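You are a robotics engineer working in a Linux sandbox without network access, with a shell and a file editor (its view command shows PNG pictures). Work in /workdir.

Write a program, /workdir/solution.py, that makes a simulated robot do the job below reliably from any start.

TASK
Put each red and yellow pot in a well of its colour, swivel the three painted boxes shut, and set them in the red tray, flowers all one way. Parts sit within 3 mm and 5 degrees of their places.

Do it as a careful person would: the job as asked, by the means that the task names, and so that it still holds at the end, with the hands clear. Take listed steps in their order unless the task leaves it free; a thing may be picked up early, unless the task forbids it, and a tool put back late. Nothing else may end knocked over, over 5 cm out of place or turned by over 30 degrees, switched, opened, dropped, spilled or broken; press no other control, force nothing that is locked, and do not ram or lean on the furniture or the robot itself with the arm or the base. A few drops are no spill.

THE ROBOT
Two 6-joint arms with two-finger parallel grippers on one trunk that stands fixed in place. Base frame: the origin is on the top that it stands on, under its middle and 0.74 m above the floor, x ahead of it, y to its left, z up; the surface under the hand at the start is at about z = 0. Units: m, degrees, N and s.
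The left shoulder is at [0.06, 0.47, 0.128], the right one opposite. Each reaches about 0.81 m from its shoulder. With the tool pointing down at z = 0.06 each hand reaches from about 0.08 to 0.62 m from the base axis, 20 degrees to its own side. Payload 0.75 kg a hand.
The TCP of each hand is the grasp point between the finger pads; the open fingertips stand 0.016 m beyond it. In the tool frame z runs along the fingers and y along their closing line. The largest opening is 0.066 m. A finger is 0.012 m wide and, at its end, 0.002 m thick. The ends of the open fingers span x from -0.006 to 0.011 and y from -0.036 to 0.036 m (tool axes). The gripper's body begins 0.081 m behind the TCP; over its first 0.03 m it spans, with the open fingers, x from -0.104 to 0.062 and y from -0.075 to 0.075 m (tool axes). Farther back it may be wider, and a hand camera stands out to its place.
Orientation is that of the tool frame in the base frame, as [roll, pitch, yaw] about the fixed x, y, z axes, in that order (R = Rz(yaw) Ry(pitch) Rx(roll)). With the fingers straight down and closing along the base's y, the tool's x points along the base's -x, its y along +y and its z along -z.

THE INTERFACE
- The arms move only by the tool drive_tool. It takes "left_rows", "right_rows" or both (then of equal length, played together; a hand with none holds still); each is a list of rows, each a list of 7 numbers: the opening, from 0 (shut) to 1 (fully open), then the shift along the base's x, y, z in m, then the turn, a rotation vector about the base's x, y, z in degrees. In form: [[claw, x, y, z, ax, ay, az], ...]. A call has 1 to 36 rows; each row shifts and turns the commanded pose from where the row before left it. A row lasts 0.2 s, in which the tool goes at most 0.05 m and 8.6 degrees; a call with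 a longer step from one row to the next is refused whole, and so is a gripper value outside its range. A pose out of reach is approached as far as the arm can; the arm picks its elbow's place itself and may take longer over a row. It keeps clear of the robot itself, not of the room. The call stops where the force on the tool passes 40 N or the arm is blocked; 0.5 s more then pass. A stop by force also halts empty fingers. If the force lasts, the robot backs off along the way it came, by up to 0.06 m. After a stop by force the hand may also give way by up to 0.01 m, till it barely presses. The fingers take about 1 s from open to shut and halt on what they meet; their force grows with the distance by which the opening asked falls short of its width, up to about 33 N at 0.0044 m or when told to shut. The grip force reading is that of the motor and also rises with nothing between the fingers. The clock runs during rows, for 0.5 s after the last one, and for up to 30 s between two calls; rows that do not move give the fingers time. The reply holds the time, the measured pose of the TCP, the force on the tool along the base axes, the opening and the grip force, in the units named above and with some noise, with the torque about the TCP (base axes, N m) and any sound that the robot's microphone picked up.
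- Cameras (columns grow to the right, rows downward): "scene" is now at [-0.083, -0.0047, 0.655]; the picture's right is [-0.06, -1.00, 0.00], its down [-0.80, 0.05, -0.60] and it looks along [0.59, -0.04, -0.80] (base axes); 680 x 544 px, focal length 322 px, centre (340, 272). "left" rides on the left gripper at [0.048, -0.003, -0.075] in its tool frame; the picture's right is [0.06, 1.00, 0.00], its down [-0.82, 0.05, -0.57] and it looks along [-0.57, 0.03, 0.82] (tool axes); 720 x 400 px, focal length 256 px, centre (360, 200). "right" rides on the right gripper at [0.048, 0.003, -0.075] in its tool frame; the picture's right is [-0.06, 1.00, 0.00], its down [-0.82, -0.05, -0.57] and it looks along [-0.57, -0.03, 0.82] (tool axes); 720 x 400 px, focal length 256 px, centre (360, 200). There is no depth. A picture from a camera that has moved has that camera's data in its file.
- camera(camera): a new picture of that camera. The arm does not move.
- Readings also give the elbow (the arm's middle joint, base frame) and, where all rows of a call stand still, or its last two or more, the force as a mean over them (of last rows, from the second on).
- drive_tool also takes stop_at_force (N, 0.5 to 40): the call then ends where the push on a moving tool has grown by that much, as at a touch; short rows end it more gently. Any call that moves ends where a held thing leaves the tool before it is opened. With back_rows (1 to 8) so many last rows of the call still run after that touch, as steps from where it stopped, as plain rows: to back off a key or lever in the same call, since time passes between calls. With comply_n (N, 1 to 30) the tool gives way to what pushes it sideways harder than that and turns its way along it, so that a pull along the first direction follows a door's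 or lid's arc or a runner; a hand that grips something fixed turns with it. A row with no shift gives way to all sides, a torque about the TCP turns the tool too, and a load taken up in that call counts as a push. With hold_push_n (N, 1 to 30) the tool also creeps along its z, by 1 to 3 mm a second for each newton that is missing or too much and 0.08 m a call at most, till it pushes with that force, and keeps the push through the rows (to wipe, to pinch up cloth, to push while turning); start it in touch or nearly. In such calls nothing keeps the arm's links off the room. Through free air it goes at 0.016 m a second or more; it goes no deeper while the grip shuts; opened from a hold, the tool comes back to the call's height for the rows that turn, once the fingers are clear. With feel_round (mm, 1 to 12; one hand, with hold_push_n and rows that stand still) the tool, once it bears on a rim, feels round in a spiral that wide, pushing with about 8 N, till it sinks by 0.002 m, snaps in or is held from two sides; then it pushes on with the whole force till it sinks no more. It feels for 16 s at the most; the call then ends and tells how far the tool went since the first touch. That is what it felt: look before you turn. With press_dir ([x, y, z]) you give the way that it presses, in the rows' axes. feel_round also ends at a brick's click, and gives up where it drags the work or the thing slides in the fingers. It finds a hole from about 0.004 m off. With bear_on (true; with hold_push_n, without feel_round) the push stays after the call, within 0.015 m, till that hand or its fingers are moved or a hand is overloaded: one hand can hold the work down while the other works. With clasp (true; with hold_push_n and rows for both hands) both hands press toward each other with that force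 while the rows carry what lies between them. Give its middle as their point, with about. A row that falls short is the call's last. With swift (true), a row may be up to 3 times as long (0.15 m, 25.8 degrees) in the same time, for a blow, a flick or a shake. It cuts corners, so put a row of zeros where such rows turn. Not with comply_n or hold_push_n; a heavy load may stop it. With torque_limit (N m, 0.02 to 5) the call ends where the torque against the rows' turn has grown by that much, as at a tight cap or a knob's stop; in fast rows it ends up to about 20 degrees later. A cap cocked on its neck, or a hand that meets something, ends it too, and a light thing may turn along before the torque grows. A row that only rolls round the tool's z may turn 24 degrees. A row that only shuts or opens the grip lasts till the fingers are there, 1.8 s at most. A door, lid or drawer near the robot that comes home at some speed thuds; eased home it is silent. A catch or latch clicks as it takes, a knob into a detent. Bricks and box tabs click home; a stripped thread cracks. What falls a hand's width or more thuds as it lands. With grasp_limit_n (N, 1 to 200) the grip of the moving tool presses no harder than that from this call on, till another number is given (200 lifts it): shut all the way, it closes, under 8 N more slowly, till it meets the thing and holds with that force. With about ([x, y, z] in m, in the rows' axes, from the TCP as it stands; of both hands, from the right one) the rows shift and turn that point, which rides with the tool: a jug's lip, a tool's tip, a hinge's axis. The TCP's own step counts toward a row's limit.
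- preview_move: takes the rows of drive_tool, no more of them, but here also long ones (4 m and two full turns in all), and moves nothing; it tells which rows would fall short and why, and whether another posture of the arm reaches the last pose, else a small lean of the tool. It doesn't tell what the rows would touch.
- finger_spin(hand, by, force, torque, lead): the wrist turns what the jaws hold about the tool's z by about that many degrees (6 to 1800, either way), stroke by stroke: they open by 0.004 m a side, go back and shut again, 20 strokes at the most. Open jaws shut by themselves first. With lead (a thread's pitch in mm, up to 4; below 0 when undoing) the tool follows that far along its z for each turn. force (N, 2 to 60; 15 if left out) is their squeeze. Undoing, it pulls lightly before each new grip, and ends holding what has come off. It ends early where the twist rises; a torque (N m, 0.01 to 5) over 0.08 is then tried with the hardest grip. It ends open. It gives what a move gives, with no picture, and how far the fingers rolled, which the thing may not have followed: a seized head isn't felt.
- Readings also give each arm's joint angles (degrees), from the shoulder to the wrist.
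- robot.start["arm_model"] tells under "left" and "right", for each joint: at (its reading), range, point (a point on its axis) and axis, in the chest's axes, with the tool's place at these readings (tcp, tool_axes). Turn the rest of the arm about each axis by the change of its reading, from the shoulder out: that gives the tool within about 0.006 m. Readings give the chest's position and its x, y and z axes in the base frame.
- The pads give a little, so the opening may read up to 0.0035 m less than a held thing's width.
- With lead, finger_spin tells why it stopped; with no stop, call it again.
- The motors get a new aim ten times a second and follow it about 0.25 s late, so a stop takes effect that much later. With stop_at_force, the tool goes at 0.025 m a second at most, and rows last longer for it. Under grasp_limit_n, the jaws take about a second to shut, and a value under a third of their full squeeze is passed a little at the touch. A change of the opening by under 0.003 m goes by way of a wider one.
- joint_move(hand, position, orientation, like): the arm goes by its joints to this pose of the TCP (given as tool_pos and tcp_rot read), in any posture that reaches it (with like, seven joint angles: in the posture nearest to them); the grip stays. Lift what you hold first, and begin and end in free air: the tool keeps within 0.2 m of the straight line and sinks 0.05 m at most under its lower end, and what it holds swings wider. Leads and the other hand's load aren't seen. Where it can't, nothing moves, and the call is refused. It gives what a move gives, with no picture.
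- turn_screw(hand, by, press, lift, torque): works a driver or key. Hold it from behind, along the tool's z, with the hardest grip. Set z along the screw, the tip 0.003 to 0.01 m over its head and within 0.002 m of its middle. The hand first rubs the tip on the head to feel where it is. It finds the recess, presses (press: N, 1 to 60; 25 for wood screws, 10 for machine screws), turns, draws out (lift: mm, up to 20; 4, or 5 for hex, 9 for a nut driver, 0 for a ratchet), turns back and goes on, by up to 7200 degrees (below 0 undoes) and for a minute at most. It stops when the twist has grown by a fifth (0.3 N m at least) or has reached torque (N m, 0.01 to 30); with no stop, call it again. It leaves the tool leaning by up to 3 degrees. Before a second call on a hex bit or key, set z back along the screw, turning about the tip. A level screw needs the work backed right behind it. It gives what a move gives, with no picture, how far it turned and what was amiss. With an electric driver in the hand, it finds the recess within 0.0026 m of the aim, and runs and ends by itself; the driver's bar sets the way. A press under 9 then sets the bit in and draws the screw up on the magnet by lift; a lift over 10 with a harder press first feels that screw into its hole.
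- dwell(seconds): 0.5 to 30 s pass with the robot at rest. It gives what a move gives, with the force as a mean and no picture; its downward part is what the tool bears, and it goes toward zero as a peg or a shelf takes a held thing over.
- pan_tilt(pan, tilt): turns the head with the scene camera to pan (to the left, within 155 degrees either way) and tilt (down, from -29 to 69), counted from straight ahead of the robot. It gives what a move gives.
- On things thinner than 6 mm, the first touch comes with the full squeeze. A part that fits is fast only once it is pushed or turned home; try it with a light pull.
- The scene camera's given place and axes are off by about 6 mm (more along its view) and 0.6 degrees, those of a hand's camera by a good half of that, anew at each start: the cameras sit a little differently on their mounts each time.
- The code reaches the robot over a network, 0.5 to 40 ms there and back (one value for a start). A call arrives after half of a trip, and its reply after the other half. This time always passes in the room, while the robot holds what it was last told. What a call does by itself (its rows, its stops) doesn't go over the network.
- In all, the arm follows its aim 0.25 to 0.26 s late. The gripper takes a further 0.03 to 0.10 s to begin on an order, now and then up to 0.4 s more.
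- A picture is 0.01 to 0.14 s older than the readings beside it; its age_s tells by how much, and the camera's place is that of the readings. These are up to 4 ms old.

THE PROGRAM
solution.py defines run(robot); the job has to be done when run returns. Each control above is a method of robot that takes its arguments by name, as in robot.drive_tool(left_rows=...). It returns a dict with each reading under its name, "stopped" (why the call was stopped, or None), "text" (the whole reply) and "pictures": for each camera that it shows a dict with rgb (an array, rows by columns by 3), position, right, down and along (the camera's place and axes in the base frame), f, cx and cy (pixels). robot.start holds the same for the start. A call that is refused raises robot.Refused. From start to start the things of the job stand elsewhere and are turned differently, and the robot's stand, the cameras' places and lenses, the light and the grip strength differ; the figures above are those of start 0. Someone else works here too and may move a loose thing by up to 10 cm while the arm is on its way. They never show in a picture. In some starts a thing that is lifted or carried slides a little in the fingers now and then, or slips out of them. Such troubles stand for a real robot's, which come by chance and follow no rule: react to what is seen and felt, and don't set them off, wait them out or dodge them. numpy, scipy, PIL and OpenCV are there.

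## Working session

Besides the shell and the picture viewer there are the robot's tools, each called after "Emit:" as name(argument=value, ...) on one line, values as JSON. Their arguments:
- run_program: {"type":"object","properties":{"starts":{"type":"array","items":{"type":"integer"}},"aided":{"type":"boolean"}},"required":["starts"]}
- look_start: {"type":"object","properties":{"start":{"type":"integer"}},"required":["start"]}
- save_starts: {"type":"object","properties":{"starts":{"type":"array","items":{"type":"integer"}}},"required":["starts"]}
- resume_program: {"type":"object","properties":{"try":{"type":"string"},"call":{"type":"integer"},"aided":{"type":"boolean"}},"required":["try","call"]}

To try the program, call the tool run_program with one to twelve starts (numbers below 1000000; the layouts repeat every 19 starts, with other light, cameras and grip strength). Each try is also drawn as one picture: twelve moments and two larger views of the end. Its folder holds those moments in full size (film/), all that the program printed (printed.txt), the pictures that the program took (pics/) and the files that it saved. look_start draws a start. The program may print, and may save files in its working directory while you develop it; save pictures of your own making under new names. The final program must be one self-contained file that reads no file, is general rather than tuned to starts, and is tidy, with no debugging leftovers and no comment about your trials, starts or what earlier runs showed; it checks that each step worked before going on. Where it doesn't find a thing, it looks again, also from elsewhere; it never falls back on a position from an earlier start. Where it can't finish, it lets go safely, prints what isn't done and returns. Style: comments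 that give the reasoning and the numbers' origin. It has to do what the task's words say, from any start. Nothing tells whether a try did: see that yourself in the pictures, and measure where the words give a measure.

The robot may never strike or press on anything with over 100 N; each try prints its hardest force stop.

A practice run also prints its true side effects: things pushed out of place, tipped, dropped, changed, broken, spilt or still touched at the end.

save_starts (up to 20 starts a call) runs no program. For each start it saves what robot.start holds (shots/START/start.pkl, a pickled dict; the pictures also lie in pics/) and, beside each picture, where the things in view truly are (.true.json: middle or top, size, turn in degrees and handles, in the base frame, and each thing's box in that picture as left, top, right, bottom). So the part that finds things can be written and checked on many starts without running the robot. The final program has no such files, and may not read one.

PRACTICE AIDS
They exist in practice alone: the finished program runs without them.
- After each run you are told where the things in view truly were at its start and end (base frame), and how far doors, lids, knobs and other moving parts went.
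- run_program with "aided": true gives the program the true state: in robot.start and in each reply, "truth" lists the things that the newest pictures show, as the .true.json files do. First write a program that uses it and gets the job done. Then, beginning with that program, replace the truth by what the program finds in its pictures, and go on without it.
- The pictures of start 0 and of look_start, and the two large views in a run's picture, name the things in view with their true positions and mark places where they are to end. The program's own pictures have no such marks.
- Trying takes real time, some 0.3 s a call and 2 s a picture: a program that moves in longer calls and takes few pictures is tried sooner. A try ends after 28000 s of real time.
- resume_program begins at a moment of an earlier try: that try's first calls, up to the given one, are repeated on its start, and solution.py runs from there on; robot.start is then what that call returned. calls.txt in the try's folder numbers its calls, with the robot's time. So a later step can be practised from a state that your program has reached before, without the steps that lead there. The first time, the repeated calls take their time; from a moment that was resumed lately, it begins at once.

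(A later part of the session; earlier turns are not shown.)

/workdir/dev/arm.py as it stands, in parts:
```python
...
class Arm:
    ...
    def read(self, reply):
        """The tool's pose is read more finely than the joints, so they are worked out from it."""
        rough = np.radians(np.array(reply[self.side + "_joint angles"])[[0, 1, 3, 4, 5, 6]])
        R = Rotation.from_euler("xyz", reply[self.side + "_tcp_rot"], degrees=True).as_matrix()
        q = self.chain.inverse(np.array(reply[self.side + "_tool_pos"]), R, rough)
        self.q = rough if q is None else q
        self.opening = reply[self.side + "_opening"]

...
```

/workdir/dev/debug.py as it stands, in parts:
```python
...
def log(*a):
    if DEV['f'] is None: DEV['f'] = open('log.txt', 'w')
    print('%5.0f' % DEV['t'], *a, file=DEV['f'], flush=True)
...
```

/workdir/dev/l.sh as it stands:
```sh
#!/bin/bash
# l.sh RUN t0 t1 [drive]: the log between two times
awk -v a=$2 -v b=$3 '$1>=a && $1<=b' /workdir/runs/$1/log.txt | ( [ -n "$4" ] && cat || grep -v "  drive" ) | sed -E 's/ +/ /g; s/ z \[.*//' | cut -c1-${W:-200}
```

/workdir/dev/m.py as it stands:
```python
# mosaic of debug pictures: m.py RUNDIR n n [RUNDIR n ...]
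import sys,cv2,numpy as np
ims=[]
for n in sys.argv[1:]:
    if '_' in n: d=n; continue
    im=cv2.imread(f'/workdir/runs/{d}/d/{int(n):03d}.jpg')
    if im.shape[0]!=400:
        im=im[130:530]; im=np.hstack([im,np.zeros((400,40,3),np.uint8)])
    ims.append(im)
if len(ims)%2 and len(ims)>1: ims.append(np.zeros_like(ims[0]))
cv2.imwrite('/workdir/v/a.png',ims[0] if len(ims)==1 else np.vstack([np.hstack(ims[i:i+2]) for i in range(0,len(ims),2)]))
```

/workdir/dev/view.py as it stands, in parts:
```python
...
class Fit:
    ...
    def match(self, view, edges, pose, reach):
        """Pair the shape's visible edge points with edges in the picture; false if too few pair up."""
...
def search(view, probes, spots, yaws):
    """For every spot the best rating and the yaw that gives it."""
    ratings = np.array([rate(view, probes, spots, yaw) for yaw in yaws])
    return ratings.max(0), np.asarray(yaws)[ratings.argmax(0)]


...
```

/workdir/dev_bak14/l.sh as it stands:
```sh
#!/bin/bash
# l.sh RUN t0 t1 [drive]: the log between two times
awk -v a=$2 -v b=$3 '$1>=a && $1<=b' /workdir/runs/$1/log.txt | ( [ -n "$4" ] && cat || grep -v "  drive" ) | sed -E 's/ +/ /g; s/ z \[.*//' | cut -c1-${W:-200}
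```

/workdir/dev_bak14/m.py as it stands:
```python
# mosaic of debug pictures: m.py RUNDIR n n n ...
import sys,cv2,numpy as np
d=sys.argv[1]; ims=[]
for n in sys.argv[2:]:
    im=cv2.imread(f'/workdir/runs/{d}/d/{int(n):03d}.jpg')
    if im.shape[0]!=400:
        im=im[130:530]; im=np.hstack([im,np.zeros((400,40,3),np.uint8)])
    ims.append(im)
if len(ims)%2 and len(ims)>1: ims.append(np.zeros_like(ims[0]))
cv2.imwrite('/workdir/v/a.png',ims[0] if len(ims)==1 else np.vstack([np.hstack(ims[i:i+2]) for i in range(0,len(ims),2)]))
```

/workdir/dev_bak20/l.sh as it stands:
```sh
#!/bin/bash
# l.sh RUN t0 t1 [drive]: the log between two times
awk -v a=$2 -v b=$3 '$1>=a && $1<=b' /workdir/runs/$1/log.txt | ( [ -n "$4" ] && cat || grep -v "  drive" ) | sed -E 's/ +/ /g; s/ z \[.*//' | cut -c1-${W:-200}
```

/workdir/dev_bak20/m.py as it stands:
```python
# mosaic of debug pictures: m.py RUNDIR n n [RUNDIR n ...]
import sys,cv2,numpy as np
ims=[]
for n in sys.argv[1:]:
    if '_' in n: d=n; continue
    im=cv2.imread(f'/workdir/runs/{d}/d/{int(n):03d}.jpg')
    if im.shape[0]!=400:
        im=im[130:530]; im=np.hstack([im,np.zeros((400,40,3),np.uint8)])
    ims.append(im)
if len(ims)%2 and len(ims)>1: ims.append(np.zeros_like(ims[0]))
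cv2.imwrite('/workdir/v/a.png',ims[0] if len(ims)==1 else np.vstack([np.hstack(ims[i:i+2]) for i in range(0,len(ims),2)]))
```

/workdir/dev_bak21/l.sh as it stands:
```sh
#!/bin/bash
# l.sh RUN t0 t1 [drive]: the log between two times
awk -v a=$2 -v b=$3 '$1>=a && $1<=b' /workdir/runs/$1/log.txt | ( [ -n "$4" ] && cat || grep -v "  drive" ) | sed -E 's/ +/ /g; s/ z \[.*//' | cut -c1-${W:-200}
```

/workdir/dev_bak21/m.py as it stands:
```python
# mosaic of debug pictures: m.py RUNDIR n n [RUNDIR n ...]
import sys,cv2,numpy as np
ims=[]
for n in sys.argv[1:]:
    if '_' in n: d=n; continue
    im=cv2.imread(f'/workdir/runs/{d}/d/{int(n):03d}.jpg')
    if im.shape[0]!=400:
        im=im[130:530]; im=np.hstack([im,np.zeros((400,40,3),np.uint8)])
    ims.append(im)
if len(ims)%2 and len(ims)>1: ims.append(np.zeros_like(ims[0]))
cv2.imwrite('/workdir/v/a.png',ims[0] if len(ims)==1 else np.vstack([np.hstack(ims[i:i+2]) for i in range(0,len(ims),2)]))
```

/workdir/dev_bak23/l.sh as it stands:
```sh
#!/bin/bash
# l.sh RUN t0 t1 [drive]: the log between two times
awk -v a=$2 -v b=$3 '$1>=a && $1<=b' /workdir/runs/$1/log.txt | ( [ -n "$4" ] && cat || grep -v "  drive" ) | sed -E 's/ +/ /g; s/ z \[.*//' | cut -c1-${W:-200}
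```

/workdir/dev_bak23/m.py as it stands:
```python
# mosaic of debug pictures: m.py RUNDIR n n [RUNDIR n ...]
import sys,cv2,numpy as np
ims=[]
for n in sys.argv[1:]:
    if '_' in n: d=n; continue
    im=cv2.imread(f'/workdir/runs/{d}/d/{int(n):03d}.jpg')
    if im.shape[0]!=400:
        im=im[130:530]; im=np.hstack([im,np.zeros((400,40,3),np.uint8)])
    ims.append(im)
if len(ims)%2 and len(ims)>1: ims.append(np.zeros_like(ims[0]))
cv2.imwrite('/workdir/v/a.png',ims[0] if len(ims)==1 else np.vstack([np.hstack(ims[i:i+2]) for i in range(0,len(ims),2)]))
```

```bash
cd /workdir/dev; W=230 ./l.sh 024_start1029 478 515 d; echo; W=230 ./l.sh 024_start1039 486 522 d
```

```text
 478 gripped box 0.0469 [-0.8 1.1 0. ] [-14.8 -0. 14. ]
 478 travel right [322.7 -3.5 67.8] yaw 11 room 0.016
 482 drive 17 [ 0.8 0.8 -1.9] [ 0.1 -0.1 -0.2 -0.1 0.6 0.1] sag [-0. 1.6 -0.1 0.1 -1.5 -0.1]
 482 fit #89 hold box share 0.82 n 76 [ 0. 0.1 -0.8 0.3 0.7 0.1 -0. ]
 482 fit #89 tray share 0.83 n 126 [334. 67.2 11.3 0. 0.5 0.2 0.1 0.3 0.5 0. ]
 482 offset [-2.7 -1.3 -0.3] 1.0
 484 drive 4 [ 1.2 -0.2 -1.3] [ 0.1 -0.2 0.1 0. 0.1 -0.1] sag [ 0.1 1.5 -0.2 -0. -1.1 -0. ]
 484 fit #90 hold box share 0.92 n 86 [ 0. -0.3 0.6 0. -0.7 -0.3 -0. ]
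 484 fit #90 tray share 0.85 n 58 [334.6 68. 11.6 0. -0.2 0.1 -0. 0.3 0.3 0.2]
 486 drive 1 [ 0.7 -0.6 -0.1] [-0. 0. -0.1 0.3 0.1 -0.2] sag [ 0.1 1.4 -0.2 -0. -1. -0. ]
 487 drive 1 [-1.1 -0.2 0. ] [-0. -0. 0.1 -0.1 -0.2 0.1] sag [ 0.1 1.4 -0.2 0. -1. -0.1]
 488 drive 1 [-0.5 0.1 0.1] [ 0.1 0.1 -0.1 -0.3 0.1 0.2] sag [ 0.1 1.4 -0.2 -0. -1.1 -0.1]
 489 drive 1 [-0.4 0. -0.1] [ 0. -0. 0. -0.1 -0.1 0.2] sag [ 0.1 1.5 -0.3 -0.1 -1.1 0. ]
 491 dip [ 0.1 0.3 -0.1 -0.1 -0.2 0.1] 0.8
 491 dipped [-0.2 1.1 11.3]
 491 ON RIM
 491 fit #91 hold box share 0.92 n 86 [ 0. -0. -0. 0.1 0. -0. -0. ]
 493 drive 3 [-0.3 0.4 -6. ] [-0. -0.6 -0.1 0.1 0.5 -0.1] sag [ 0.1 1.5 -0.3 -0.1 -1.1 0.1]
 494 drive 1 [ 0.7 0.6 -0.8] [ 0. -0.1 0.1 0. 0.2 -0.1] sag [ 0.1 1.5 -0.3 -0.1 -1.1 0.1]
 494 fit #92 hold box share 0.92 n 86 [ 0. 0. 0. 0. -0. -0. -0.1]
 494 fit #92 tray share 0.80 n 64 [334.7 67.8 11.6 0. 0.4 -0.1 0.1 0.2 0.3 0.1]
 495 drive 1 [ 0.1 -0.7 0.2] [-0. 0. 0. 0.2 -0.2 -0. ] sag [ 0.1 1.4 -0.2 -0.1 -1.1 0.1]
 496 drive 1 [ 0.3 -0.3 0.4] [ 0. -0. 0.1 0.1 -0.2 0. ] sag [ 0.1 1.4 -0.2 -0.1 -1.1 0. ]
 498 dip [ 0.1 0.7 0. -0.1 -0.4 0. ] 1.1
 498 dipped [0.5 0.8 9.1]
 500 drive 3 [0.2 1.3 5.8] [-0. 0.5 0.2 -0. -0.2 0. ] sag [ 0.1 1.4 -0.2 -0.1 -1.2 0. ]
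 500 lowered [0.2 1.3 3.8]
 502 drive 4 [ 0.5 -1. -6.2] [ 0. -0.6 -0.1 0.2 0.2 0.1] sag [ 0.1 1.4 -0.2 -0.1 -1.2 0. ]
 502 travel right [ 259.9 -470.1 250. ] yaw -0 room 0.016
 508 drive 22 [ 5.2 -1.4 4. ] [ 0.6 -1.1 1.5 -0.1 -0.4 0.7] sag [ 0.1 1.4 -0.2 -0.1 -1.2 0. ]
 508 SURVEY #93 cpu 88 b(337,68,11,l-0RYST|0.96 0.88) b(324,135,11,l-0RYST|1.00 0.78) b(349,2,11,l-0RYS|1.00 0.88) t(337,68,11|0.00 0.00)
 508 STEP look_over left 
 508 travel left [319. 65.1 130. ] yaw 11 room 0.016
 513 drive 17 [-1.1 1.9 1.2] [-0.1 0.4 -0.3 0.2 -0.2 -0. ] sag [ 0.3 0.3 0.7 -0. -1.1 0.4]
 513 fit #94 tray share 0.98 n 245 [336.6 68.9 11. 0. -0.4 0.1 -0.1 0.4 0.9 0. ]
 513 offset [-0.2 0.3 0.3] 0.0
 513 fit #94 box share 0.99 n 93 [336. 67.8 11. -0.3 1.8 -0.2 0.8 1.2 2.8 0.7]
 513 seat check [-0.6 -2.3 -2.4 -0.7] [ 0.7 -0.5 -1.5] share 0.99 lid -0.3
 513 fit #94 box share 0.99 n 77 [324.2 136.7 11. 0.1 -1. 1.1 0.1 1.6 1.5 0.7]
 513 seat check [-0.7 -0.7 0.2 0.2] [ 0.7 -0.6 -0.3] share 0.99 lid 0.1
 513 fit #94 box share 1.00 n 74 [339.2 -2.2 11. 0.1 -6.3 -2.8 5.5 2. 1.2 0.7]
 513 seat check [11.4 0.9 -0.5 9.9] [-1.8 0.5 5.4] share 1.00 lid 0.1
 513 TROUBLE a box is not seen to lie shut and flat in its pocket 
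 513 travel left [259.9 469.9 250. ] yaw -0 room 0.016

 488 drive 26 [ 0.5 0.1 -1. ] [ 0.1 -0.3 0.3 -0.2 -0.2 0.5] sag [ 0.1 1. 0.4 0.1 -1.6 0.1]
 488 fit #94 hold box share 0.66 n 62 [ 0.2 -0.3 -0.3 0.5 0.2 0.1 0.2]
 488 slid
 488 fit #94 tray share 0.73 n 91 [359.5 2.4 -44.5 0. 0.3 -0.1 0.1 5.6 5.7 0. ]
 488 offset [-0.3 0.4 -0.4] -0.0
 491 drive 4 [ 0.9 -0.5 0.5] [ 0. -0.1 0.4 -0.1 -0.2 -0.3] sag [ 0.2 0.8 0.6 -0.1 -1.7 0.6]
 491 fit #95 hold box share 0.81 n 76 [-0.1 0.3 -0.1 0.4 0.3 -0.1 -0.2]
 491 fit #95 tray share 0.76 n 26 [360. 2.3 -44.2 0. -0.3 0.1 0. 0.4 0.2 0.2]
 492 drive 1 [ 1.2 -1.1 -0.2] [ 0. -0. 0. 0.1 0.4 -0.1] sag [ 0.2 0.7 0.7 -0.1 -1.8 0.5]
 494 drive 1 [-1.2 0.7 0.4] [-0. -0. 0.1 0. -0.4 -0.2] sag [ 0.2 0.7 0.7 -0.1 -1.6 0.4]
 495 drive 1 [-0.2 0.6 0.2] [ 0. 0. 0. -0. -0.2 -0.2] sag [ 0.2 0.7 0.7 -0.1 -1.8 0.3]
 496 drive 1 [-0. 0.2 0.1] [-0. -0. 0. 0.1 -0.1 -0.1] sag [ 0.2 0.7 0.7 -0.1 -1.8 0.3]
 498 dip [-0. 0.9 -0.2 0.1 -0.3 0.1] 1.1
 498 dipped [ 1. -0.2 9.5]
 499 drive 3 [ 0.7 -1.5 7. ] [ 0. 0.7 0.1 -0.1 -0.1 0. ] sag [ 0.2 0.7 0.8 -0.1 -1.9 0.2]
 499 lowered [ 0.7 -1.5 5. ]
 499 ON RIM
 499 fit #96 hold box share 0.86 n 64 [-0.6 -0. 0. -0.2 -7.7 -0.1 -0.1]
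 501 drive 4 [ 0.6 -2.5 -0.7] [-0.1 -0.4 0.7 0. -0. 0. ] sag [ 0.2 0.7 0.8 -0.1 -1.9 0.2]
 502 drive 2 [-0.1 -1.4 -1. ] [-0.1 -0.2 0.1 0.1 0.2 0. ] sag [ 0.2 0.7 0.8 -0.1 -1.9 0.2]
 502 fit #97 hold box share 0.93 n 69 [-0. 0.1 0. -0.4 0. -0. -0.1]
 502 fit #97 tray-L share 0.76 n 25 [359.1 2.4 -44.8 0. -0.9 0. -0. 0.6 0.4 0.3]
 504 drive 1 [-0.2 -0.1 2.2] [-0. -0.1 0.5 -0.1 -0.6 -0.2] sag [ 0.1 0.7 0.8 -0. -1.8 0.2]
 506 dip [-0.1 0.6 0.2 -0. -0.9 -0. ] 1.1
 506 dipped [2.2 0.3 9.9]
 507 drive 3 [ 1.6 -1.6 5.6] [ 0. 0.8 -0.2 -0. 0.5 -0.1] sag [ 0.1 0.6 1. -0.1 -2. 0.2]
 507 lowered [ 1.6 -1.6 3.6]
 510 drive 4 [ 0.9 -0.9 -5.2] [-0. -0.6 0.1 0.1 0.5 -0. ] sag [ 0.1 0.6 1. -0.1 -2. 0.2]
 510 travel left [260. 469.8 250. ] yaw -0 room 0.016
 515 drive 19 [ 4.6 -0.8 -1.3] [-0.3 -0.7 0.2 0.1 0.7 -0.2] sag [ 0.1 0.6 1. -0.1 -2. 0.2]
 515 SURVEY #98 cpu 68 b(360,2,-44,l-0RYST|1.00 0.83) b(313,-46,-44,l-0RYST|0.97 0.90) b(408,51,-44,l-0RYS|1.00 0.86) t(360,2,-44|0.00 0.00)
 515 STEP look_over left 
 515 travel left [325.6 49.2 130. ] yaw -44 room 0.016
 520 drive 18 [-1.9 3.4 2. ] [-0. 0.6 -0.6 0.1 -0.3 0.3] sag [-0.1 0.1 1.2 -0. -1.5 -0. ]
 520 fit #99 tray share 0.73 n 166 [359.5 2.6 -44.5 0. 1.3 0.2 0.3 0.8 0.8 0.1]
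 520 offset [-0.4 -0.2 -0.1] -0.0
 520 fit #99 box share 1.00 n 94 [360.4 1.4 -44.5 -0.1 -0.8 -0.4 0.3 1.5 1.7 0.7]
 520 seat check [0.5 1.2 0.8 0.2] [0.7 0.3 0.7] share 1.00 lid -0.1
 520 fit #99 box share 0.92 n 60 [307.8 -42.8 -44.4 0.7 -0.3 1. 2.2 1. 2. 0.7]
 520 seat check [ 3.5 0.1 -0.6 2.9] [-1.8 0.5 1.5] share 0.92 lid 0.7
 520 fit #99 box share 0.99 n 75 [401. 60.2 -44.5 0. -1.3 5.6 4. 1.4 1.3 0.7]
 520 seat check [11.7 0.6 1.6 12.7] [-0.4 -0.1 6.6] share 0.99 lid 0.0
 520 TROUBLE a box is not seen to lie shut and flat in its pocket 
 520 travel left [260. 469.8 250. ] yaw -0 room 0.016
```

```bash
cd /workdir/runs; ls 024_start1038 | head -20; ls | tail -5; cat 024_start1038/printed.txt | tail -20; head -c 1500 024_start1038/calls.txt; cat ../dev/debug.py ../dev/head.py
```

```text
calls.txt
d
film
film.png
log.txt
pics
printed.txt
solution.py
024_start1038
024_start1039
024_start1040
024_start1041
024_start1042
Setback: the tray is not where it was
Done.
1 1.5 s pan_tilt
2 5.5 s drive_tool
3 9.2 s drive_tool
4 9.2 s camera
5 24.5 s drive_tool
6 24.6 s camera
7 29.1 s drive_tool
8 29.1 s camera
9 32.5 s drive_tool
10 32.5 s camera
11 50.6 s drive_tool
12 50.7 s camera
13 55.4 s drive_tool
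14 55.5 s camera
15 61.0 s drive_tool
16 61.0 s camera
17 81.3 s drive_tool
18 81.3 s camera
19 83.2 s drive_tool
20 83.2 s camera
21 84.4 s drive_tool
22 85.9 s drive_tool
23 85.9 s camera
24 87.2 s drive_tool
25 91.9 s drive_tool
26 91.9 s camera
27 93.6 s drive_tool
28 93.7 s camera
29 95.4 s drive_tool
30 96.5 s drive_tool
31 98.1 s drive_tool
32 99.4 s drive_tool
33 99.5 s camera
34 102.7 s drive_tool
35 102.7 s camera
36 112.9 s drive_tool
37 112.9 s camera
38 114.8 s drive_tool
39 114.9 s camera
40 116.3 s drive_tool
41 116.4 s camera
42 117.7 s drive_tool
43 122.8 s drive_tool
44 122.8 s camera
45 124.7 s drive_tool
46 124.7 s camera
47 126.1 s drive_tool
48 127.7 s drive_tool
49 128.6 s drive_tool
50 130.2 s drive_tool
51 131.5 s drive_tool
52 131.5 s camera
53 135.3 s drive_tool
54 135.3 s camera
55 143.0 s drive_tool
56 143.1 s camera
57 144.9 s drive_tool
58 145.0 s camera
59 146.2 s drive_tool
60 147.6 s drive_tool
61 147.6 s camera
62 148.9 s drive_tool
63 150.2 s drive_tool
64 157.2 s drive_tool
65 157.3 s camera
66 159.4 s drive_tool
67 159.4 s camera
68 161.1 s drive_tool
69 162.2 s drive_tool
70 163.3 s drive_tool
71 164.5 s drive_tool
72 166.0 s drive_tool
73 167.0 s drive_tool
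74 168.5 s drive_tool
75 169.9 s drive_tool
76import os
np.set_printoptions(precision=1, suppress=True, linewidth=200)
DEV = dict(n=0, t=0.0, f=None, im=None, cpu=time.process_time())
def log(*a):
    if DEV['f'] is None: DEV['f'] = open('log.txt', 'w')
    print('%5.0f' % DEV['t'], *a, file=DEV['f'], flush=True)
def dev_start(robot):
    os.makedirs('d', exist_ok=True)
    for name in ('drive_tool', 'dwell'):
        def wrapped(f=getattr(robot, name), **k):
            r = f(**k); DEV['t'] = r['t']; return r
        try: setattr(robot, name, wrapped)
        except Exception as e: print(e)
def dev_picture(arm, view, picture):
    DEV['n'] += 1; DEV['im'] = np.ascontiguousarray(picture['rgb'][..., ::-1]).copy(); DEV['name'] = 'd/%03d' % DEV['n']
    cv2.imwrite(DEV['name'] + '.jpg', DEV['im'])
    pickle.dump(dict(png=cv2.imencode('.png', picture['rgb'])[1], pic={k: v for k, v in picture.items() if k != 'rgb'}, place=view.place, axes=view.axes, side=arm.side, q=arm.q, error=arm.error, doubt=arm.doubt, opening=arm.opening, mount=arm.mount, optics=arm.optics,
                     hold=arm.hold if arm.load else None, load=arm.load and (arm.load.name, arm.load.lid)), open(DEV['name'] + '.pkl', 'wb'))
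def dev_fit(name, view, edges, pose, fit, x):
    log('  fit #%d' % DEV['n'], name, 'share %.2f n %d' % (fit.share, fit.found), x)
    R, t, lid = pose(fit.x)
    for kind, pts, w, ol in edges(view, R, t, lid):
        for u in view.pixel((swivel(pts, lid) if ol else pts) @ R.T + t):
            if np.abs(u).max() < 2000 and view.labels(u) != HIDDEN: cv2.circle(DEV['im'], tuple(int(v) for v in np.rint(u * 16)), 14, (255, 0, 255) if 'hold' in name else (255, 128, 0), -1, cv2.LINE_AA, 4)
    cv2.putText(DEV['im'], '#%d t%.0f' % (DEV['n'], DEV['t']), (125, 14), 0, 0.5, (255, 255, 255)); cv2.imwrite(DEV['name'] + '.jpg', DEV['im'])
def dev_survey(view, table, picture):
    DEV['n'] += 1; im = np.ascontiguousarray(picture['rgb'][..., ::-1]).copy()
    for z, c in ((0, (255, 0, 255)),):
        u = np.rint(view.project(CELLS[table.clear[z] == 0])).astype(int); u = u[(u[:, 0] >= 0) & (u[:, 0] < im.shape[1]) & (u[:, 1] >= 0) & (u[:, 1] < im.shape[0])]; im[u[:, 1], u[:, 0], 1] = 0
    for t in table.things() + table.doubtful:
        for s in t.solids():
            p = view.project(t.world(s)); cv2.polylines(im, [np.rint(p[hull(p)]).astype('i4')], True, (0, 0, 0) if t in table.doubtful else (255, 255, 0), 1)
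    cv2.putText(im, '#%d t%.0f' % (DEV['n'], DEV['t']), (125, 180), 0, 0.5, (255, 0, 0)); cv2.imwrite('d/%03d.jpg' % DEV['n'], im)
    pickle.dump(dict(png=cv2.imencode('.png', picture['rgb'])[1], pic={k: v for k, v in picture.items() if k != 'rgb'}, side='scene',
        boxes=[(b.at, b.yaw, b.lid, dict(b.filled), b.shut, b.seated) for b in table.boxes]), open('d/%03d.pkl' % DEV['n'], 'wb'))
    log('SURVEY #%d cpu %.0f' % (DEV['n'], time.process_time() - DEV['cpu']), ' '.join('%s(%.0f,%.0f%s|%.2f %.2f)' % (t.name[0], *t.at[:2] * 1000, '' if t.round else ',%.0f' % np.degrees(t.yaw) + (',l%.0f%s%s%s%s' % (np.degrees(t.lid), 'R' * int(t.filled[RED]), 'Y' * int(t.filled[YELLOW]), 'S' * int(t.shut), 'T' * int(t.seated)) if t.name == 'box' else ''), getattr(t, 'rating', 0), getattr(t, 'share', 0)) for t in table.things()))
def describe(step):
    m = step[1]
    if isinstance(m, Move): return '%s %s %s (%.0f,%.0f)->(%.0f,%.0f) merit %.2f grip x%.0f z%.0f yaw %.0f lean %.0f open %.0f' % (step[0].__name__, m.arm.side, m.thing.name, *m.thing.at[:2] * 1000, *m.target.at[:2] * 1000, m.merit, m.grip.point[0] * 1000, m.grip.point[2] * 1000, np.degrees(m.grip.yaw), np.degrees(m.grip.lean), m.grip.opening * 1000)
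    return step[0].__name__ + ' ' + ' '.join(getattr(a, 'side', None) or (str(a.at[:2] * 1000) if hasattr(a, 'at') else str(np.round(a, 2)) if isinstance(a, (float, np.ndarray)) else '') for a in step[1:])
def dev_step(step): log('STEP', describe(step))
SABOTAGE = {}
DEV['rng'] = np.random.default_rng(sum(map(ord, os.getcwd())) * 7919)
def dev_sabotage(arm, rows):
    """open the jaws for a moment in the middle of a carry"""
    kind = arm.load and ('pot' if arm.load.round else 'box')
    if not kind or len(rows) < 12 or DEV['rng'].random() > SABOTAGE.get(kind, 0) or DEV.get('drops', 0) >= SABOTAGE.get('most', 3): return rows
    DEV['drops'] = DEV.get('drops', 0) + 1
    k = int(DEV['rng'].integers(2, len(rows) - 4)); rest = np.array(rows[k + 3:])
    log('SABOTAGE', kind, k, len(rows)); wide = min((arm.load.width + 0.012) / FULL_OPENING, 1.0)
    p, R = arm.chain.forward(arm.aim)
    for r in rest[::-1]: p, R = p - r[1:4], turn(-np.radians(r[4:])) @ R
    arm.aim = arm.chain.inverse(p, R, arm.aim)
    return rows[:k] + [[wide] + r[1:] for r in rows[k:k + 3]] + [[wide] + [0.0] * 6] * 2 + [[0.0] * 7]
import pickle, time
```

```bash
cd /workdir/runs; grep -h -A0 "lowered" 02[134]*/log.txt | wc -l; python3 - <<'E'
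import glob,re,numpy as np
rows=[]
for f in sorted(glob.glob('/workdir/runs/02[134]_start*/log.txt')):
    T=open(f).read().split('STEP ')
    for t in T:
        if not t.startswith('seat'): continue
        t=t.split('SURVEY')[0]
        L=t.split('\n')
        out=[]
        for l in L:
            m=re.search(r'(dipped|lowered) \[(.*)\]',l)
            if m: out.append(m[1][0]+'('+','.join(m[2].split())+')')
            if 'ON RIM' in l: out.append('RIM')
        m=re.match(r'seat (\w+) box .* merit (\S+) grip x(\S+) z(\S+) yaw (\S+) lean (\S+) open',t)
        print(f[14:27],m[1][0],m[3],m[5],m[6],' '.join(out))
E
```

```text
793
021_start1000 l 14 180 0 d(-0.8,1.3,11.9) RIM d(-0.3,1.3,11.5) RIM d(1.9,0.6,11.2) RIM d(-0.7,-0.9,7.3) l(0.1,0.8,0.4)
021_start1000 l 14 180 0 d(0.7,-1.1,6.8) l(-0.7,0.2,0.4)
021_start1000 r 14 180 0 d(1.4,1.3,4.3) l(0.4,1.,1.)
021_start1001 l -14 0 10 d(-0.3,0.,6.) l(0.7,-0.6,0.7)
021_start1001 r -14 0 0 d(-0.3,1.1,11.7) RIM d(-0.4,-0.6,4.6) l(0.2,0.9,0.8)
021_start1001 l -14 0 0 d(0.9,-0.6,12.7) RIM d(-1.4,0.,8.1) l(-0.3,-0.6,1.1)
021_start1002 l 14 180 0 d(-0.3,0.3,6.4) l(0.5,-1.3,0.2)
021_start1002 l 14 180 0 d(1.,0.,8.4) l(-0.9,1.5,0.3)
021_start1002 r -14 0 10 d(-0.3,0.3,6.2) l(-0.3,0.2,2.)
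021_start1003 l -14 0 0 d(-1.5,-1.1,5.8) l(-0.2,0.4,0.3)
021_start1003 l -14 0 0 d(-0.4,-0.8,4.3) l(0.4,-0.5,0.1)
021_start1003 r 14 180 10 d(1.1,-0.3,4.6) l(0.4,0.6,3.2)
021_start1004 l 14 180 0 d(0.6,0.4,6.4) l(0.2,-1.4,1.)
021_start1004 l -14 0 0 d(-0.6,1.4,11.5) RIM d(0.4,-0.7,7.6) l(0.,-0.1,0.4)
021_start1004 r 14 180 0 d(-0.1,0.9,6.6) l(0.3,-0.3,0.7)
021_start1005 l -14 0 0 d(-0.3,0.4,7.) l(1.2,-1.,-0.1)
021_start1005 l -14 0 0 d(0.1,0.8,11.) l(0.6,-0.,-0.1)
021_start1005 l 14 180 0 d(0.6,-1.4,11.) l(3.6,-1.8,8.4) RIM d(-1.1,1.1,7.) l(-0.1,-0.1,0.8)
021_start1006 l 14 180 0 d(0.1,0.3,5.8) l(0.2,-1.3,0.1)
021_start1006 l 14 180 0 d(0.5,-1.1,7.4) l(0.2,0.6,0.5)
021_start1006 r -14 0 0 d(-0.8,1.8,6.2) l(0.2,-0.4,1.1)
021_start1007 r 14 180 0 l(-1.8,1.,0.7)
021_start1007 l -14 0 0 d(-1.7,0.3,6.5) l(-0.3,0.1,0.8)
021_start1007 l -14 0 0 d(-4.6,0.5,3.1) l(-0.8,1.1,0.8)
021_start1007 r 14 180 0 d(-0.8,1.5,11.5) RIM d(1.1,-1.3,5.8) l(0.4,0.1,-0.3)
021_start1008 l -14 0 0 d(0.4,0.3,7.1) l(0.9,0.2,-0.1)
021_start1008 l -14 0 0 d(-1.8,1.1,4.6) l(-0.9,0.4,-0.)
021_start1008 l 14 180 0 d(0.2,0.4,7.9) l(0.7,0.4,0.2)
021_start1009 l -14 0 0 d(-0.2,-0.1,6.8) l(-0.8,0.5,0.1)
021_start1009 l 14 180 0 d(-0.6,0.2,7.9) l(-0.8,1.,-0.1)
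021_start1009 r 14 180 0 d(0.9,1.1,12.) RIM d(-1.2,-1.3,5.4) l(-0.8,0.1,0.9)
021_start1010 l -14 0 0 d(-0.,1.2,5.2) l(0.4,0.4,0.1)
021_start1010 l -14 0 0 d(0.1,1.2,5.8) l(1.,-0.7,1.1)
021_start1010 r -14 0 0 d(-0.2,0.4,11.2) RIM d(0.2,-0.7,9.6) l(0.9,0.5,3.1)
021_start1011 l 14 180 0 d(0.5,0.1,7.5) l(0.3,-0.6,0.7)
021_start1011 l 14 180 0 d(0.4,0.3,5.9) l(-0.8,0.5,0.8)
021_start1011 l -14 0 0 l(0.8,0.1,0.2)
021_start1011 l 14 180 0 d(0.,-0.5,8.2) l(0.8,-0.3,0.6)
023_start1012 l -14 0 0 d(-1.4,-1.1,5.1) l(-0.8,0.,0.1)
023_start1012 l -14 0 0 d(-0.6,-0.4,6.9) l(-0.3,-0.5,1.)
023_start1012 r 14 180 20 d(0.9,-0.1,4.2) l(0.9,0.8,3.7)
023_start1013 l 14 180 0 d(-0.5,0.5,11.9) RIM d(-0.2,1.2,11.9) RIM d(1.7,0.3,11.4) RIM d(-1.7,1.1,11.6) RIM d(-0.7,1.9,11.4) RIM d(0.7,-2.,5.9) l(0.9,0.,0.8)
023_start1013 l 14 180 0 d(1.4,-2.3,4.) l(-0.2,0.6,0.9)
023_start1013 r 14 180 0 d(-0.7,-0.9,12.4) RIM d(-0.9,-1.1,12.6) RIM d(0.3,0.7,6.6) l(0.7,0.7,1.1)
023_start1014 l 14 180 0 d(1.6,-0.8,6.2) l(-0.2,0.5,1.2)
023_start1014 l 14 180 0 d(0.3,-1.1,6.1) l(-0.1,0.4,0.4)
023_start1014 r 14 180 0 d(-0.1,1.,5.8) l(0.2,-0.3,0.9)
023_start1015 l -14 0 0 d(-0.7,-0.2,7.1) l(-0.6,0.1,-0.2)
023_start1015 l 14 180 0 d(1.4,-1.4,10.9) l(2.2,-1.4,10.5) RIM d(-0.8,0.8,4.9) l(0.1,-0.3,-1.)
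023_start1015 r 0 0 32 l(-1.2,-0.2,1.1)
023_start1015 r -14 0 32 l(0.5,-1.7,0.6)
023_start1015 l 14 180 0 d(-0.2,0.7,6.7) l(0.6,-0.4,0.9)
023_start1016 l 14 180 0 d(0.7,-1.1,3.9) l(0.6,-1.5,0.3)
023_start1016 l -14 0 0 d(0.3,-0.8,5.8) l(0.3,-0.1,0.1)
023_start1016 r -14 0 -20 d(-0.3,0.2,9.6) l(-0.2,-0.7,1.5)
023_start1017 r 14 180 0 d(-0.5,-1.1,11.4) RIM d(-1.4,-0.9,11.8) RIM d(1.,0.2,8.1) l(-0.2,1.,0.9)
023_start1017 l -14 0 0 d(0.8,1.5,12.7) RIM d(0.2,-0.4,6.2) l(-0.3,-0.7,0.4)
023_start1017 l 14 180 0 d(-0.8,-0.4,7.4) l(0.4,0.4,1.4)
023_start1018 l -14 0 0 d(-0.1,0.3,4.8) l(1.,-0.7,0.3)
023_start1018 l 14 180 0 d(-0.5,-1.1,6.8) l(0.5,-0.7,0.8)
023_start1018 r 14 180 20 l(-0.5,0.3,0.5)
023_start1018 r 14 180 20 d(-2.1,-0.4,10.8) l(0.7,1.1,-0.3)
023_start1020 l -14 0 10 d(0.9,-0.2,12.9) RIM d(-0.9,0.5,6.8) l(1.2,-0.6,1.2)
023_start1020 r -14 0 0 d(0.8,-1.5,3.2) l(0.7,1.2,0.5)
023_start1020 l -14 0 0 d(0.6,-0.1,7.5) l(0.8,-1.1,4.3) RIM d(-0.9,0.1,4.9) l(-0.6,1.2,0.6)
023_start1021 l 14 180 0 d(0.4,0.8,5.9) l(-0.7,0.3,0.3)
023_start1021 l 14 180 0 d(0.9,0.8,5.6) l(-0.9,1.4,0.1)
023_start1021 l 14 180 20 l(2.2,0.3,0.8)
023_start1021 l 14 0 -20 l(0.4,-1.5,0.1)
023_start1021 l 14 180 20 d(-0.4,-0.1,9.1) l(-1.,-0.7,0.5)
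023_start1022 l -14 0 0 d(0.5,-0.2,8.7) l(1.,-1.6,-0.2)
023_start1022 l -14 0 0 d(-0.6,0.5,10.) l(1.2,-0.7,0.6)
023_start1022 r 14 180 10 d(2.,0.9,12.3) RIM d(0.8,-0.6,8.3) l(0.2,1.8,5.1) RIM d(-0.6,-0.6,16.1) RIM d(-3.1,0.7,11.4) RIM d(-0.9,1.3,8.1) l(1.4,1.3,3.7)
023_start1023 l 14 180 0 d(0.8,-1.,5.7) l(-0.4,0.3,0.8)
023_start1023 l -14 0 0 d(-1.1,0.4,11.6) RIM d(-0.1,0.5,8.) l(-0.3,0.2,-0.)
023_start1023 r 14 180 10 d(0.5,1.3,6.) l(0.1,-0.1,1.4)
023_start1024 l 14 180 0 d(-0.3,-1.1,7.7) l(0.2,0.3,0.2)
023_start1024 l 14 180 0 d(0.3,-2.3,3.) l(0.9,-0.1,0.2)
023_start1024 l -14 0 0 d(0.1,-0.9,6.9) l(-0.1,1.1,0.1)
024_start1026 r 14 180 0 d(0.3,0.2,6.9) l(0.1,0.5,0.4)
024_start1026 l 14 180 10 d(2.2,-1.1,4.8) l(0.5,-0.4,1.2)
024_start1026 r 14 180 0 d(0.4,1.1,6.7) l(-0.7,-0.5,1.1)
024_start1027 l -14 0 0 d(0.5,-0.2,6.4) l(0.8,-0.3,-0.1)
024_start1027 l -14 0 0 d(-0.6,0.7,7.1) l(0.6,-0.6,0.1)
024_start1027 l -14 0 0 d(-0.3,0.8,6.7) l(-0.3,0.8,0.2)
024_start1029 l -14 0 0 d(0.,0.5,7.3) l(0.7,-0.1,0.2)
024_start1029 l -14 0 0 d(0.4,-0.2,7.8) l(0.7,-0.6,-0.2)
024_start1029 r -14 0 0 d(-0.2,1.1,11.3) RIM d(0.5,0.8,9.1) l(0.2,1.3,3.8)
024_start1029 r -14 0 0 d(-0.5,-1.2,7.1) l(-0.2,-1.7,1.2)
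024_start1032 l 14 180 0 d(0.4,-1.2,7.2) l(0.6,-0.9,0.2)
024_start1032 l 14 180 0 d(-0.3,1.5,12.2) RIM d(-0.3,0.9,12.2) RIM d(1.5,-0.1,6.9) l(-0.9,-0.3,0.4)
024_start1032 r 14 180 0 d(0.8,0.7,5.8) l(0.6,1.2,1.1)
024_start1034 l 14 180 0 d(-1.3,2.1,11.2) RIM d(-0.4,1.1,11.7) RIM d(0.3,0.2,9.2) l(1.6,-1.,1.5)
024_start1034 l -14 0 0 d(-0.6,1.1,11.5) RIM d(1.1,-2.3,5.3) l(-0.2,0.1,0.)
024_start1034 l 14 180 0 d(-0.1,1.2,13.1) RIM d(-0.1,0.8,12.2) RIM d(0.9,-0.2,6.3) l(0.9,-0.6,1.3)
024_start1035 l -14 0 0 d(-0.3,-0.2,6.9) l(0.3,-0.7,1.3)
024_start1035 l 14 180 0 d(0.1,-0.8,11.5) RIM d(-0.2,-0.7,7.3) l(0.8,-1.7,-0.2)
024_start1035 r -14 0 20 d(1.4,1.9,11.5) RIM d(-0.8,-0.8,3.9) l(1.1,1.8,0.8)
024_start1037 l 14 180 0 d(0.5,0.3,8.1) l(-0.2,0.8,0.2)
024_start1037 l -14 0 0 d(-0.7,-1.2,11.9) RIM d(0.8,0.3,5.6) l(1.,-0.6,0.5)
024_start1037 r -14 0 20 d(-0.,0.1,7.7) l(0.7,1.4,1.2)
024_start1038 l 14 180 0 d(-0.8,1.,11.5) RIM d(0.6,-0.9,6.4) l(0.3,-0.3,0.6)
024_start1038 r 14 180 0 d(0.1,-0.1,6.4) l(1.,1.5,1.4)
024_start1038 l 14 180 0 d(-0.3,0.3,12.5) RIM d(-0.2,2.6,18.1) RIM d(1.2,1.2,15.) RIM d(-1.7,-0.3,14.3) RIM d(-0.1,1.2,13.5) RIM l(0.4,-0.6,0.8)
024_start1038 l -14 0 0 d(0.6,-0.3,6.6) l(-0.1,-0.7,1.)
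024_start1039 l -14 0 10 d(0.4,0.3,6.1) l(1.4,-1.,0.5)
024_start1039 r -14 0 0 d(0.9,-0.6,6.9) l(0.8,-0.1,1.6)
024_start1039 l -14 0 0 d(1.,-0.2,9.5) l(0.7,-1.5,5.) RIM d(2.2,0.3,9.9) l(1.6,-1.6,3.6)
024_start1039 l -14 0 0 d(-1.9,0.2,5.7) l(0.8,-1.3,0.8)
024_start1040 l 14 180 0 d(0.2,0.7,8.4) l(-0.6,-0.2,0.2)
024_start1040 l 14 180 0 d(-1.1,0.3,6.4) l(0.5,-1.2,0.)
024_start1040 r -14 0 10 d(0.1,0.5,6.4) l(0.2,2.,1.6)
024_start1041 l -14 0 0 d(0.5,-0.7,7.) l(-1.3,0.1,-0.)
024_start1041 l -14 0 0 d(-1.7,-1.6,5.5) l(-0.1,-0.4,1.5)
024_start1041 r 14 180 10 d(-1.,0.,10.) l(-0.1,0.5,2.)
024_start1042 l 14 180 0 d(0.7,-0.5,6.6) l(0.5,-0.3,1.3)
024_start1042 l -14 0 0 d(-0.6,1.4,11.5) RIM d(0.7,-0.5,6.1) l(-0.1,0.,0.3)
024_start1042 r 14 180 0 d(0.3,0.9,5.9) l(0.4,0.5,0.6)
```

```bash
cd /workdir/dev; python3 m.py 024_start1038 88 89 91 93
```

```text
(no output)
```

View /workdir/v/a.png

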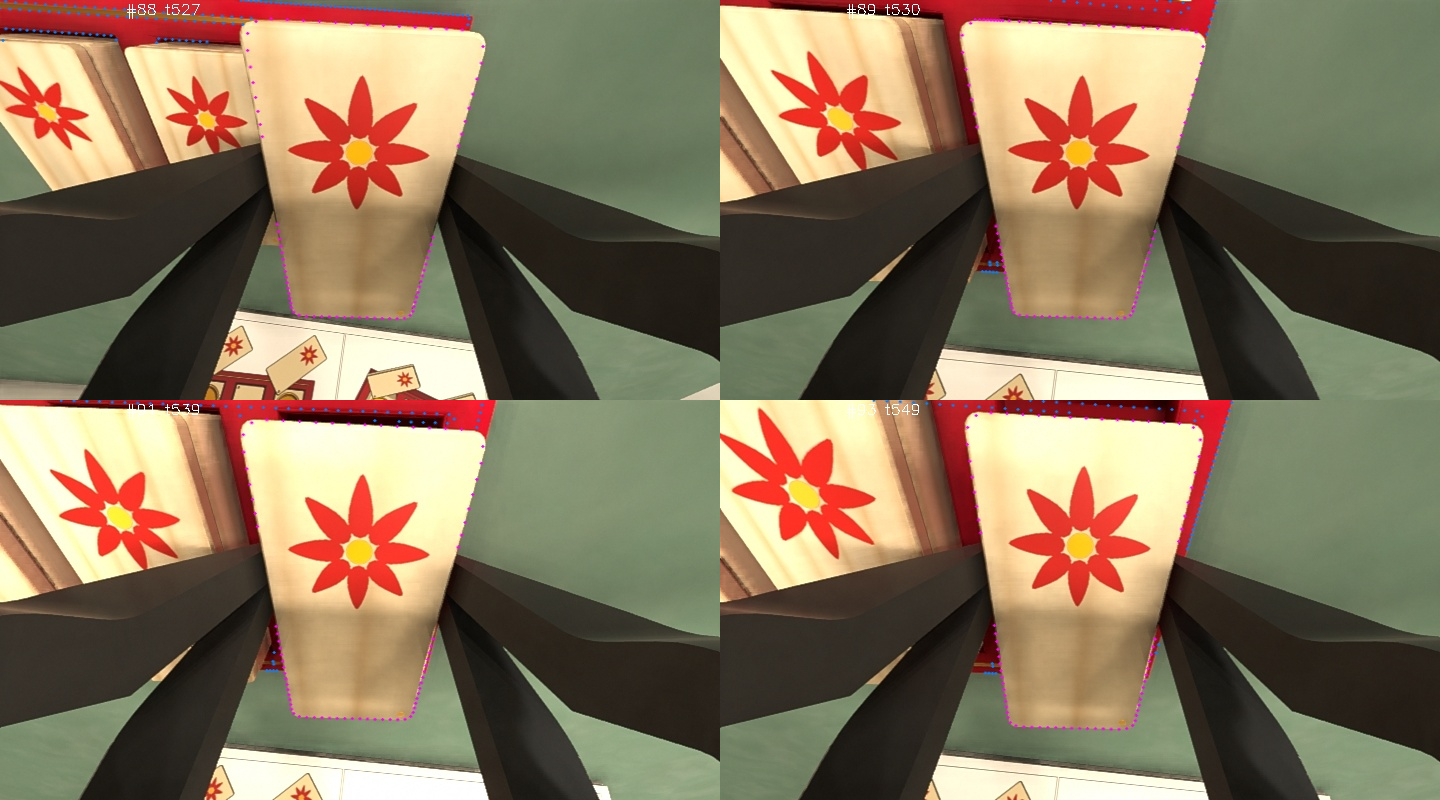

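```bash
cd /workdir/runs; python3 - <<'E'
import glob,re,numpy as np
rows=[]
for f in sorted(glob.glob('/workdir/runs/02[34]_start*/log.txt')):
    T=open(f).read().split('STEP ')
    for t in T:
        if not t.startswith('seat'): continue
        t=t.split('SURVEY')[0]
        out=[]; prev=None
        for l in t.split('\n'):
            m=re.search(r'fit #(\d+) (tray\S*) share (\S+) n (\d+) \[(.*)\]',l)
            if m:
                x=np.array(m[5].split(),float)
                if prev is not None:
                    c,s=np.cos(np.radians(x[2])),np.sin(np.radians(x[2])); d=x[:2]-prev[:2]
                    out.append('%s#%s n%s s%s d(%.1f,%.1f,%.1f) h%.1f sd(%.1f,%.1f,%.1f)'%('L'*('L' in m[2]),m[1],m[4],m[3],c*d[0]+s*d[1],-s*d[0]+c*d[1],x[2]-prev[2],x[4],*x[7:10]))
                else: out.append('%sn%s s%s h%.1f sd(%.1f,%.1f)'%('L'*('L' in m[2]),m[4],m[3],x[4],*x[7:9]))
                prev=x
            if 'ON RIM' in l: out.append('RIM')
        if 'RIM' in out or any(o.startswith('L') for o in out): print(f[18:27],' | '.join(out))
E
```

```text
start1013 n231 s0.89 h-0.2 sd(0.1,0.2) | #78 n205 s0.79 d(1.3,-2.3,0.1) h0.1 sd(0.0,0.1,0.0) | RIM | #80 n219 s0.83 d(-0.1,0.2,0.0) h0.0 sd(0.1,0.1,0.0) | RIM | #82 n242 s0.85 d(-0.3,-0.1,0.0) h0.0 sd(0.0,0.1,0.0) | RIM | #84 n222 s0.84 d(0.2,0.4,0.1) h-0.1 sd(0.1,0.1,0.0) | RIM | #86 n220 s0.81 d(-0.0,-0.2,0.0) h-0.0 sd(0.1,0.1,0.0) | RIM | #88 n221 s0.82 d(-0.1,-0.2,0.0) h0.3 sd(0.0,0.1,0.0)
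start1013 n132 s0.89 h-0.8 sd(0.3,0.4) | #104 n63 s0.86 d(0.2,-0.5,-0.1) h0.4 sd(0.1,0.4,0.1) | RIM | #106 n50 s0.79 d(-0.2,0.2,0.0) h0.1 sd(0.1,0.4,0.1) | RIM | #108 n72 s0.87 d(-0.0,-0.5,-0.1) h0.1 sd(0.1,0.4,0.1)
start1015 n258 s0.95 h-0.9 sd(0.2,0.3) | #81 n167 s0.86 d(-0.2,0.4,0.2) h-0.2 sd(0.1,0.2,0.0) | RIM | #83 n170 s0.85 d(0.3,-0.3,0.2) h-0.4 sd(0.1,0.3,0.0)
start1015 Ln22 s0.35 h4.6 sd(0.6,1.6)
start1017 n290 s0.84 h-1.8 sd(0.4,0.3) | #71 n280 s0.87 d(-1.3,1.2,0.1) h-0.1 sd(0.1,0.1,0.0) | RIM | #73 n276 s0.85 d(-0.0,-0.4,-0.2) h-0.1 sd(0.1,0.1,0.0) | RIM | #75 n288 s0.86 d(0.1,-0.3,-0.1) h0.3 sd(0.1,0.1,0.0)
start1017 n168 s0.82 h-0.7 sd(0.3,0.2) | #83 n77 s0.79 d(0.1,-0.1,-0.2) h0.3 sd(0.2,0.1,0.1) | RIM | #85 n75 s0.73 d(-0.3,0.1,0.1) h-0.1 sd(0.2,0.2,0.0)
start1018 Ln17 s0.85 h-1.9 sd(1.7,1.0) | #102 n15 s0.83 d(0.8,0.3,-0.3) h0.1 sd(0.5,0.3,0.4)
start1020 n216 s0.90 h-0.2 sd(0.1,0.1) | #78 n203 s0.85 d(-0.2,-0.2,-0.1) h0.1 sd(0.1,0.1,0.0) | RIM | #80 n211 s0.93 d(-1.6,-0.2,-0.2) h0.0 sd(0.1,0.1,0.0)
start1020 n117 s0.89 h0.3 sd(0.3,0.4) | #96 n60 s0.77 d(-1.7,0.6,-0.3) h-0.1 sd(0.2,0.3,0.1) | RIM | #98 n113 s0.76 d(0.5,-0.1,0.2) h0.0 sd(0.2,0.2,0.1)
start1022 n196 s0.94 h0.3 sd(0.5,0.3) | #89 n91 s0.91 d(-4.8,-1.9,-0.4) h-1.3 sd(0.3,0.1,0.1) | RIM | L#91 n115 s0.89 d(0.7,1.0,0.0) h4.0 sd(0.3,0.2,0.1) | RIM | #93 n120 s0.90 d(0.1,1.0,0.0) h-0.6 sd(0.4,0.2,0.1) | RIM | #95 n97 s0.93 d(-0.8,-0.4,-0.1) h-0.3 sd(0.3,0.2,0.1) | RIM | #97 n135 s0.87 d(1.6,-0.8,0.4) h-0.4 sd(0.4,0.2,0.1)
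start1023 n158 s0.93 h-0.8 sd(0.2,0.3) | #84 n103 s0.94 d(-0.5,-0.5,0.0) h-0.1 sd(0.1,0.3,0.1) | RIM | #86 n101 s0.86 d(0.1,-0.1,0.2) h-0.2 sd(0.1,0.3,0.1)
start1029 n126 s0.83 h0.5 sd(0.3,0.5) | #90 n58 s0.85 d(0.7,0.7,0.3) h-0.2 sd(0.3,0.3,0.2) | RIM | #92 n64 s0.80 d(0.1,-0.2,0.0) h0.4 sd(0.2,0.3,0.1)
start1032 n228 s0.83 h-0.2 sd(0.1,0.4) | #94 n74 s0.81 d(-0.1,-1.6,0.0) h0.1 sd(0.1,0.2,0.1) | RIM | #96 n73 s0.80 d(-0.0,-0.2,0.0) h0.0 sd(0.1,0.3,0.1) | RIM | #98 n85 s0.82 d(0.2,0.2,-0.1) h-0.0 sd(0.1,0.3,0.1)
start1034 n285 s0.86 h-0.9 sd(0.2,0.5) | #75 n228 s0.83 d(0.4,-0.3,0.0) h-0.3 sd(0.1,0.1,0.0) | RIM | #77 n234 s0.80 d(0.3,0.1,0.1) h0.3 sd(0.1,0.1,0.0) | RIM | #79 n246 s0.84 d(-0.3,0.0,0.0) h-0.1 sd(0.1,0.1,0.0)
start1034 n261 s0.94 h-0.5 sd(0.2,0.6) | #87 n192 s0.88 d(0.6,1.7,0.0) h-0.1 sd(0.1,0.2,0.0) | RIM | #89 n165 s0.85 d(-0.1,0.3,0.0) h0.1 sd(0.1,0.2,0.0)
start1034 n172 s0.89 h-0.3 sd(0.2,0.4) | #102 n118 s0.80 d(-0.2,-0.8,0.0) h0.8 sd(0.1,0.3,0.0) | RIM | #104 n146 s0.82 d(-0.0,-0.4,0.0) h0.0 sd(0.1,0.3,0.0) | RIM | #106 n128 s0.85 d(-0.2,-0.0,0.1) h-0.2 sd(0.1,0.3,0.0)
start1035 n271 s0.91 h-0.1 sd(0.2,0.7) | #87 n177 s0.83 d(0.5,1.7,0.2) h-0.7 sd(0.1,0.2,0.0) | RIM | #89 n205 s0.91 d(-0.4,0.3,-0.1) h-0.4 sd(0.1,0.3,0.0)
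start1035 n122 s0.95 h-0.2 sd(0.4,0.4) | #97 n37 s0.80 d(-0.6,2.8,0.2) h-0.3 sd(0.3,0.3,0.2) | RIM | #99 n35 s0.78 d(-0.4,0.7,0.2) h0.0 sd(0.5,0.3,0.3)
start1037 n178 s0.71 h-0.0 sd(0.7,0.4) | #86 n52 s0.65 d(-1.3,4.8,0.0) h-0.4 sd(0.3,0.2,0.1) | RIM | #88 n43 s0.66 d(-0.2,-0.0,0.0) h0.2 sd(0.3,0.2,0.1)
start1038 n238 s0.80 h-0.6 sd(0.1,0.5) | #71 n171 s0.90 d(-0.2,-2.7,0.0) h0.2 sd(0.1,0.1,0.0) | RIM | #73 n164 s0.86 d(0.0,0.1,0.0) h-0.0 sd(0.1,0.1,0.0)
start1038 n91 s0.83 h0.5 sd(0.3,0.8) | #89 n12 s0.52 d(1.3,0.5,-0.9) h0.1 sd(1.7,3.2,3.1) | RIM | L#91 n17 s0.47 d(7.9,-0.7,1.0) h5.9 sd(0.7,8.0,0.1) | RIM | L#93 n24 s0.53 d(4.5,6.3,-0.1) h3.7 sd(0.5,0.6,0.4) | RIM | L#95 n22 s0.65 d(-1.7,5.4,-0.1) h-0.9 sd(2.8,1.7,0.4) | RIM | #97 n29 s0.47 d(-4.9,4.5,-0.1) h-0.7 sd(0.5,0.5,0.2) | RIM | #99 n14 s0.13 d(-2.6,3.5,-0.4) h-0.1 sd(0.8,1.0,0.9)
start1039 n91 s0.73 h0.3 sd(5.6,5.7) | #95 n26 s0.76 d(0.4,0.3,0.3) h-0.3 sd(0.4,0.2,0.2) | RIM | L#97 n25 s0.76 d(-0.7,-0.6,-0.6) h-0.9 sd(0.6,0.4,0.3)
start1042 n254 s0.95 h-0.4 sd(0.2,0.4) | #88 n155 s0.88 d(0.1,0.5,0.0) h-0.5 sd(0.1,0.2,0.0) | RIM | #90 n158 s0.91 d(-0.4,-0.3,0.0) h-0.3 sd(0.1,0.2,0.0)
```

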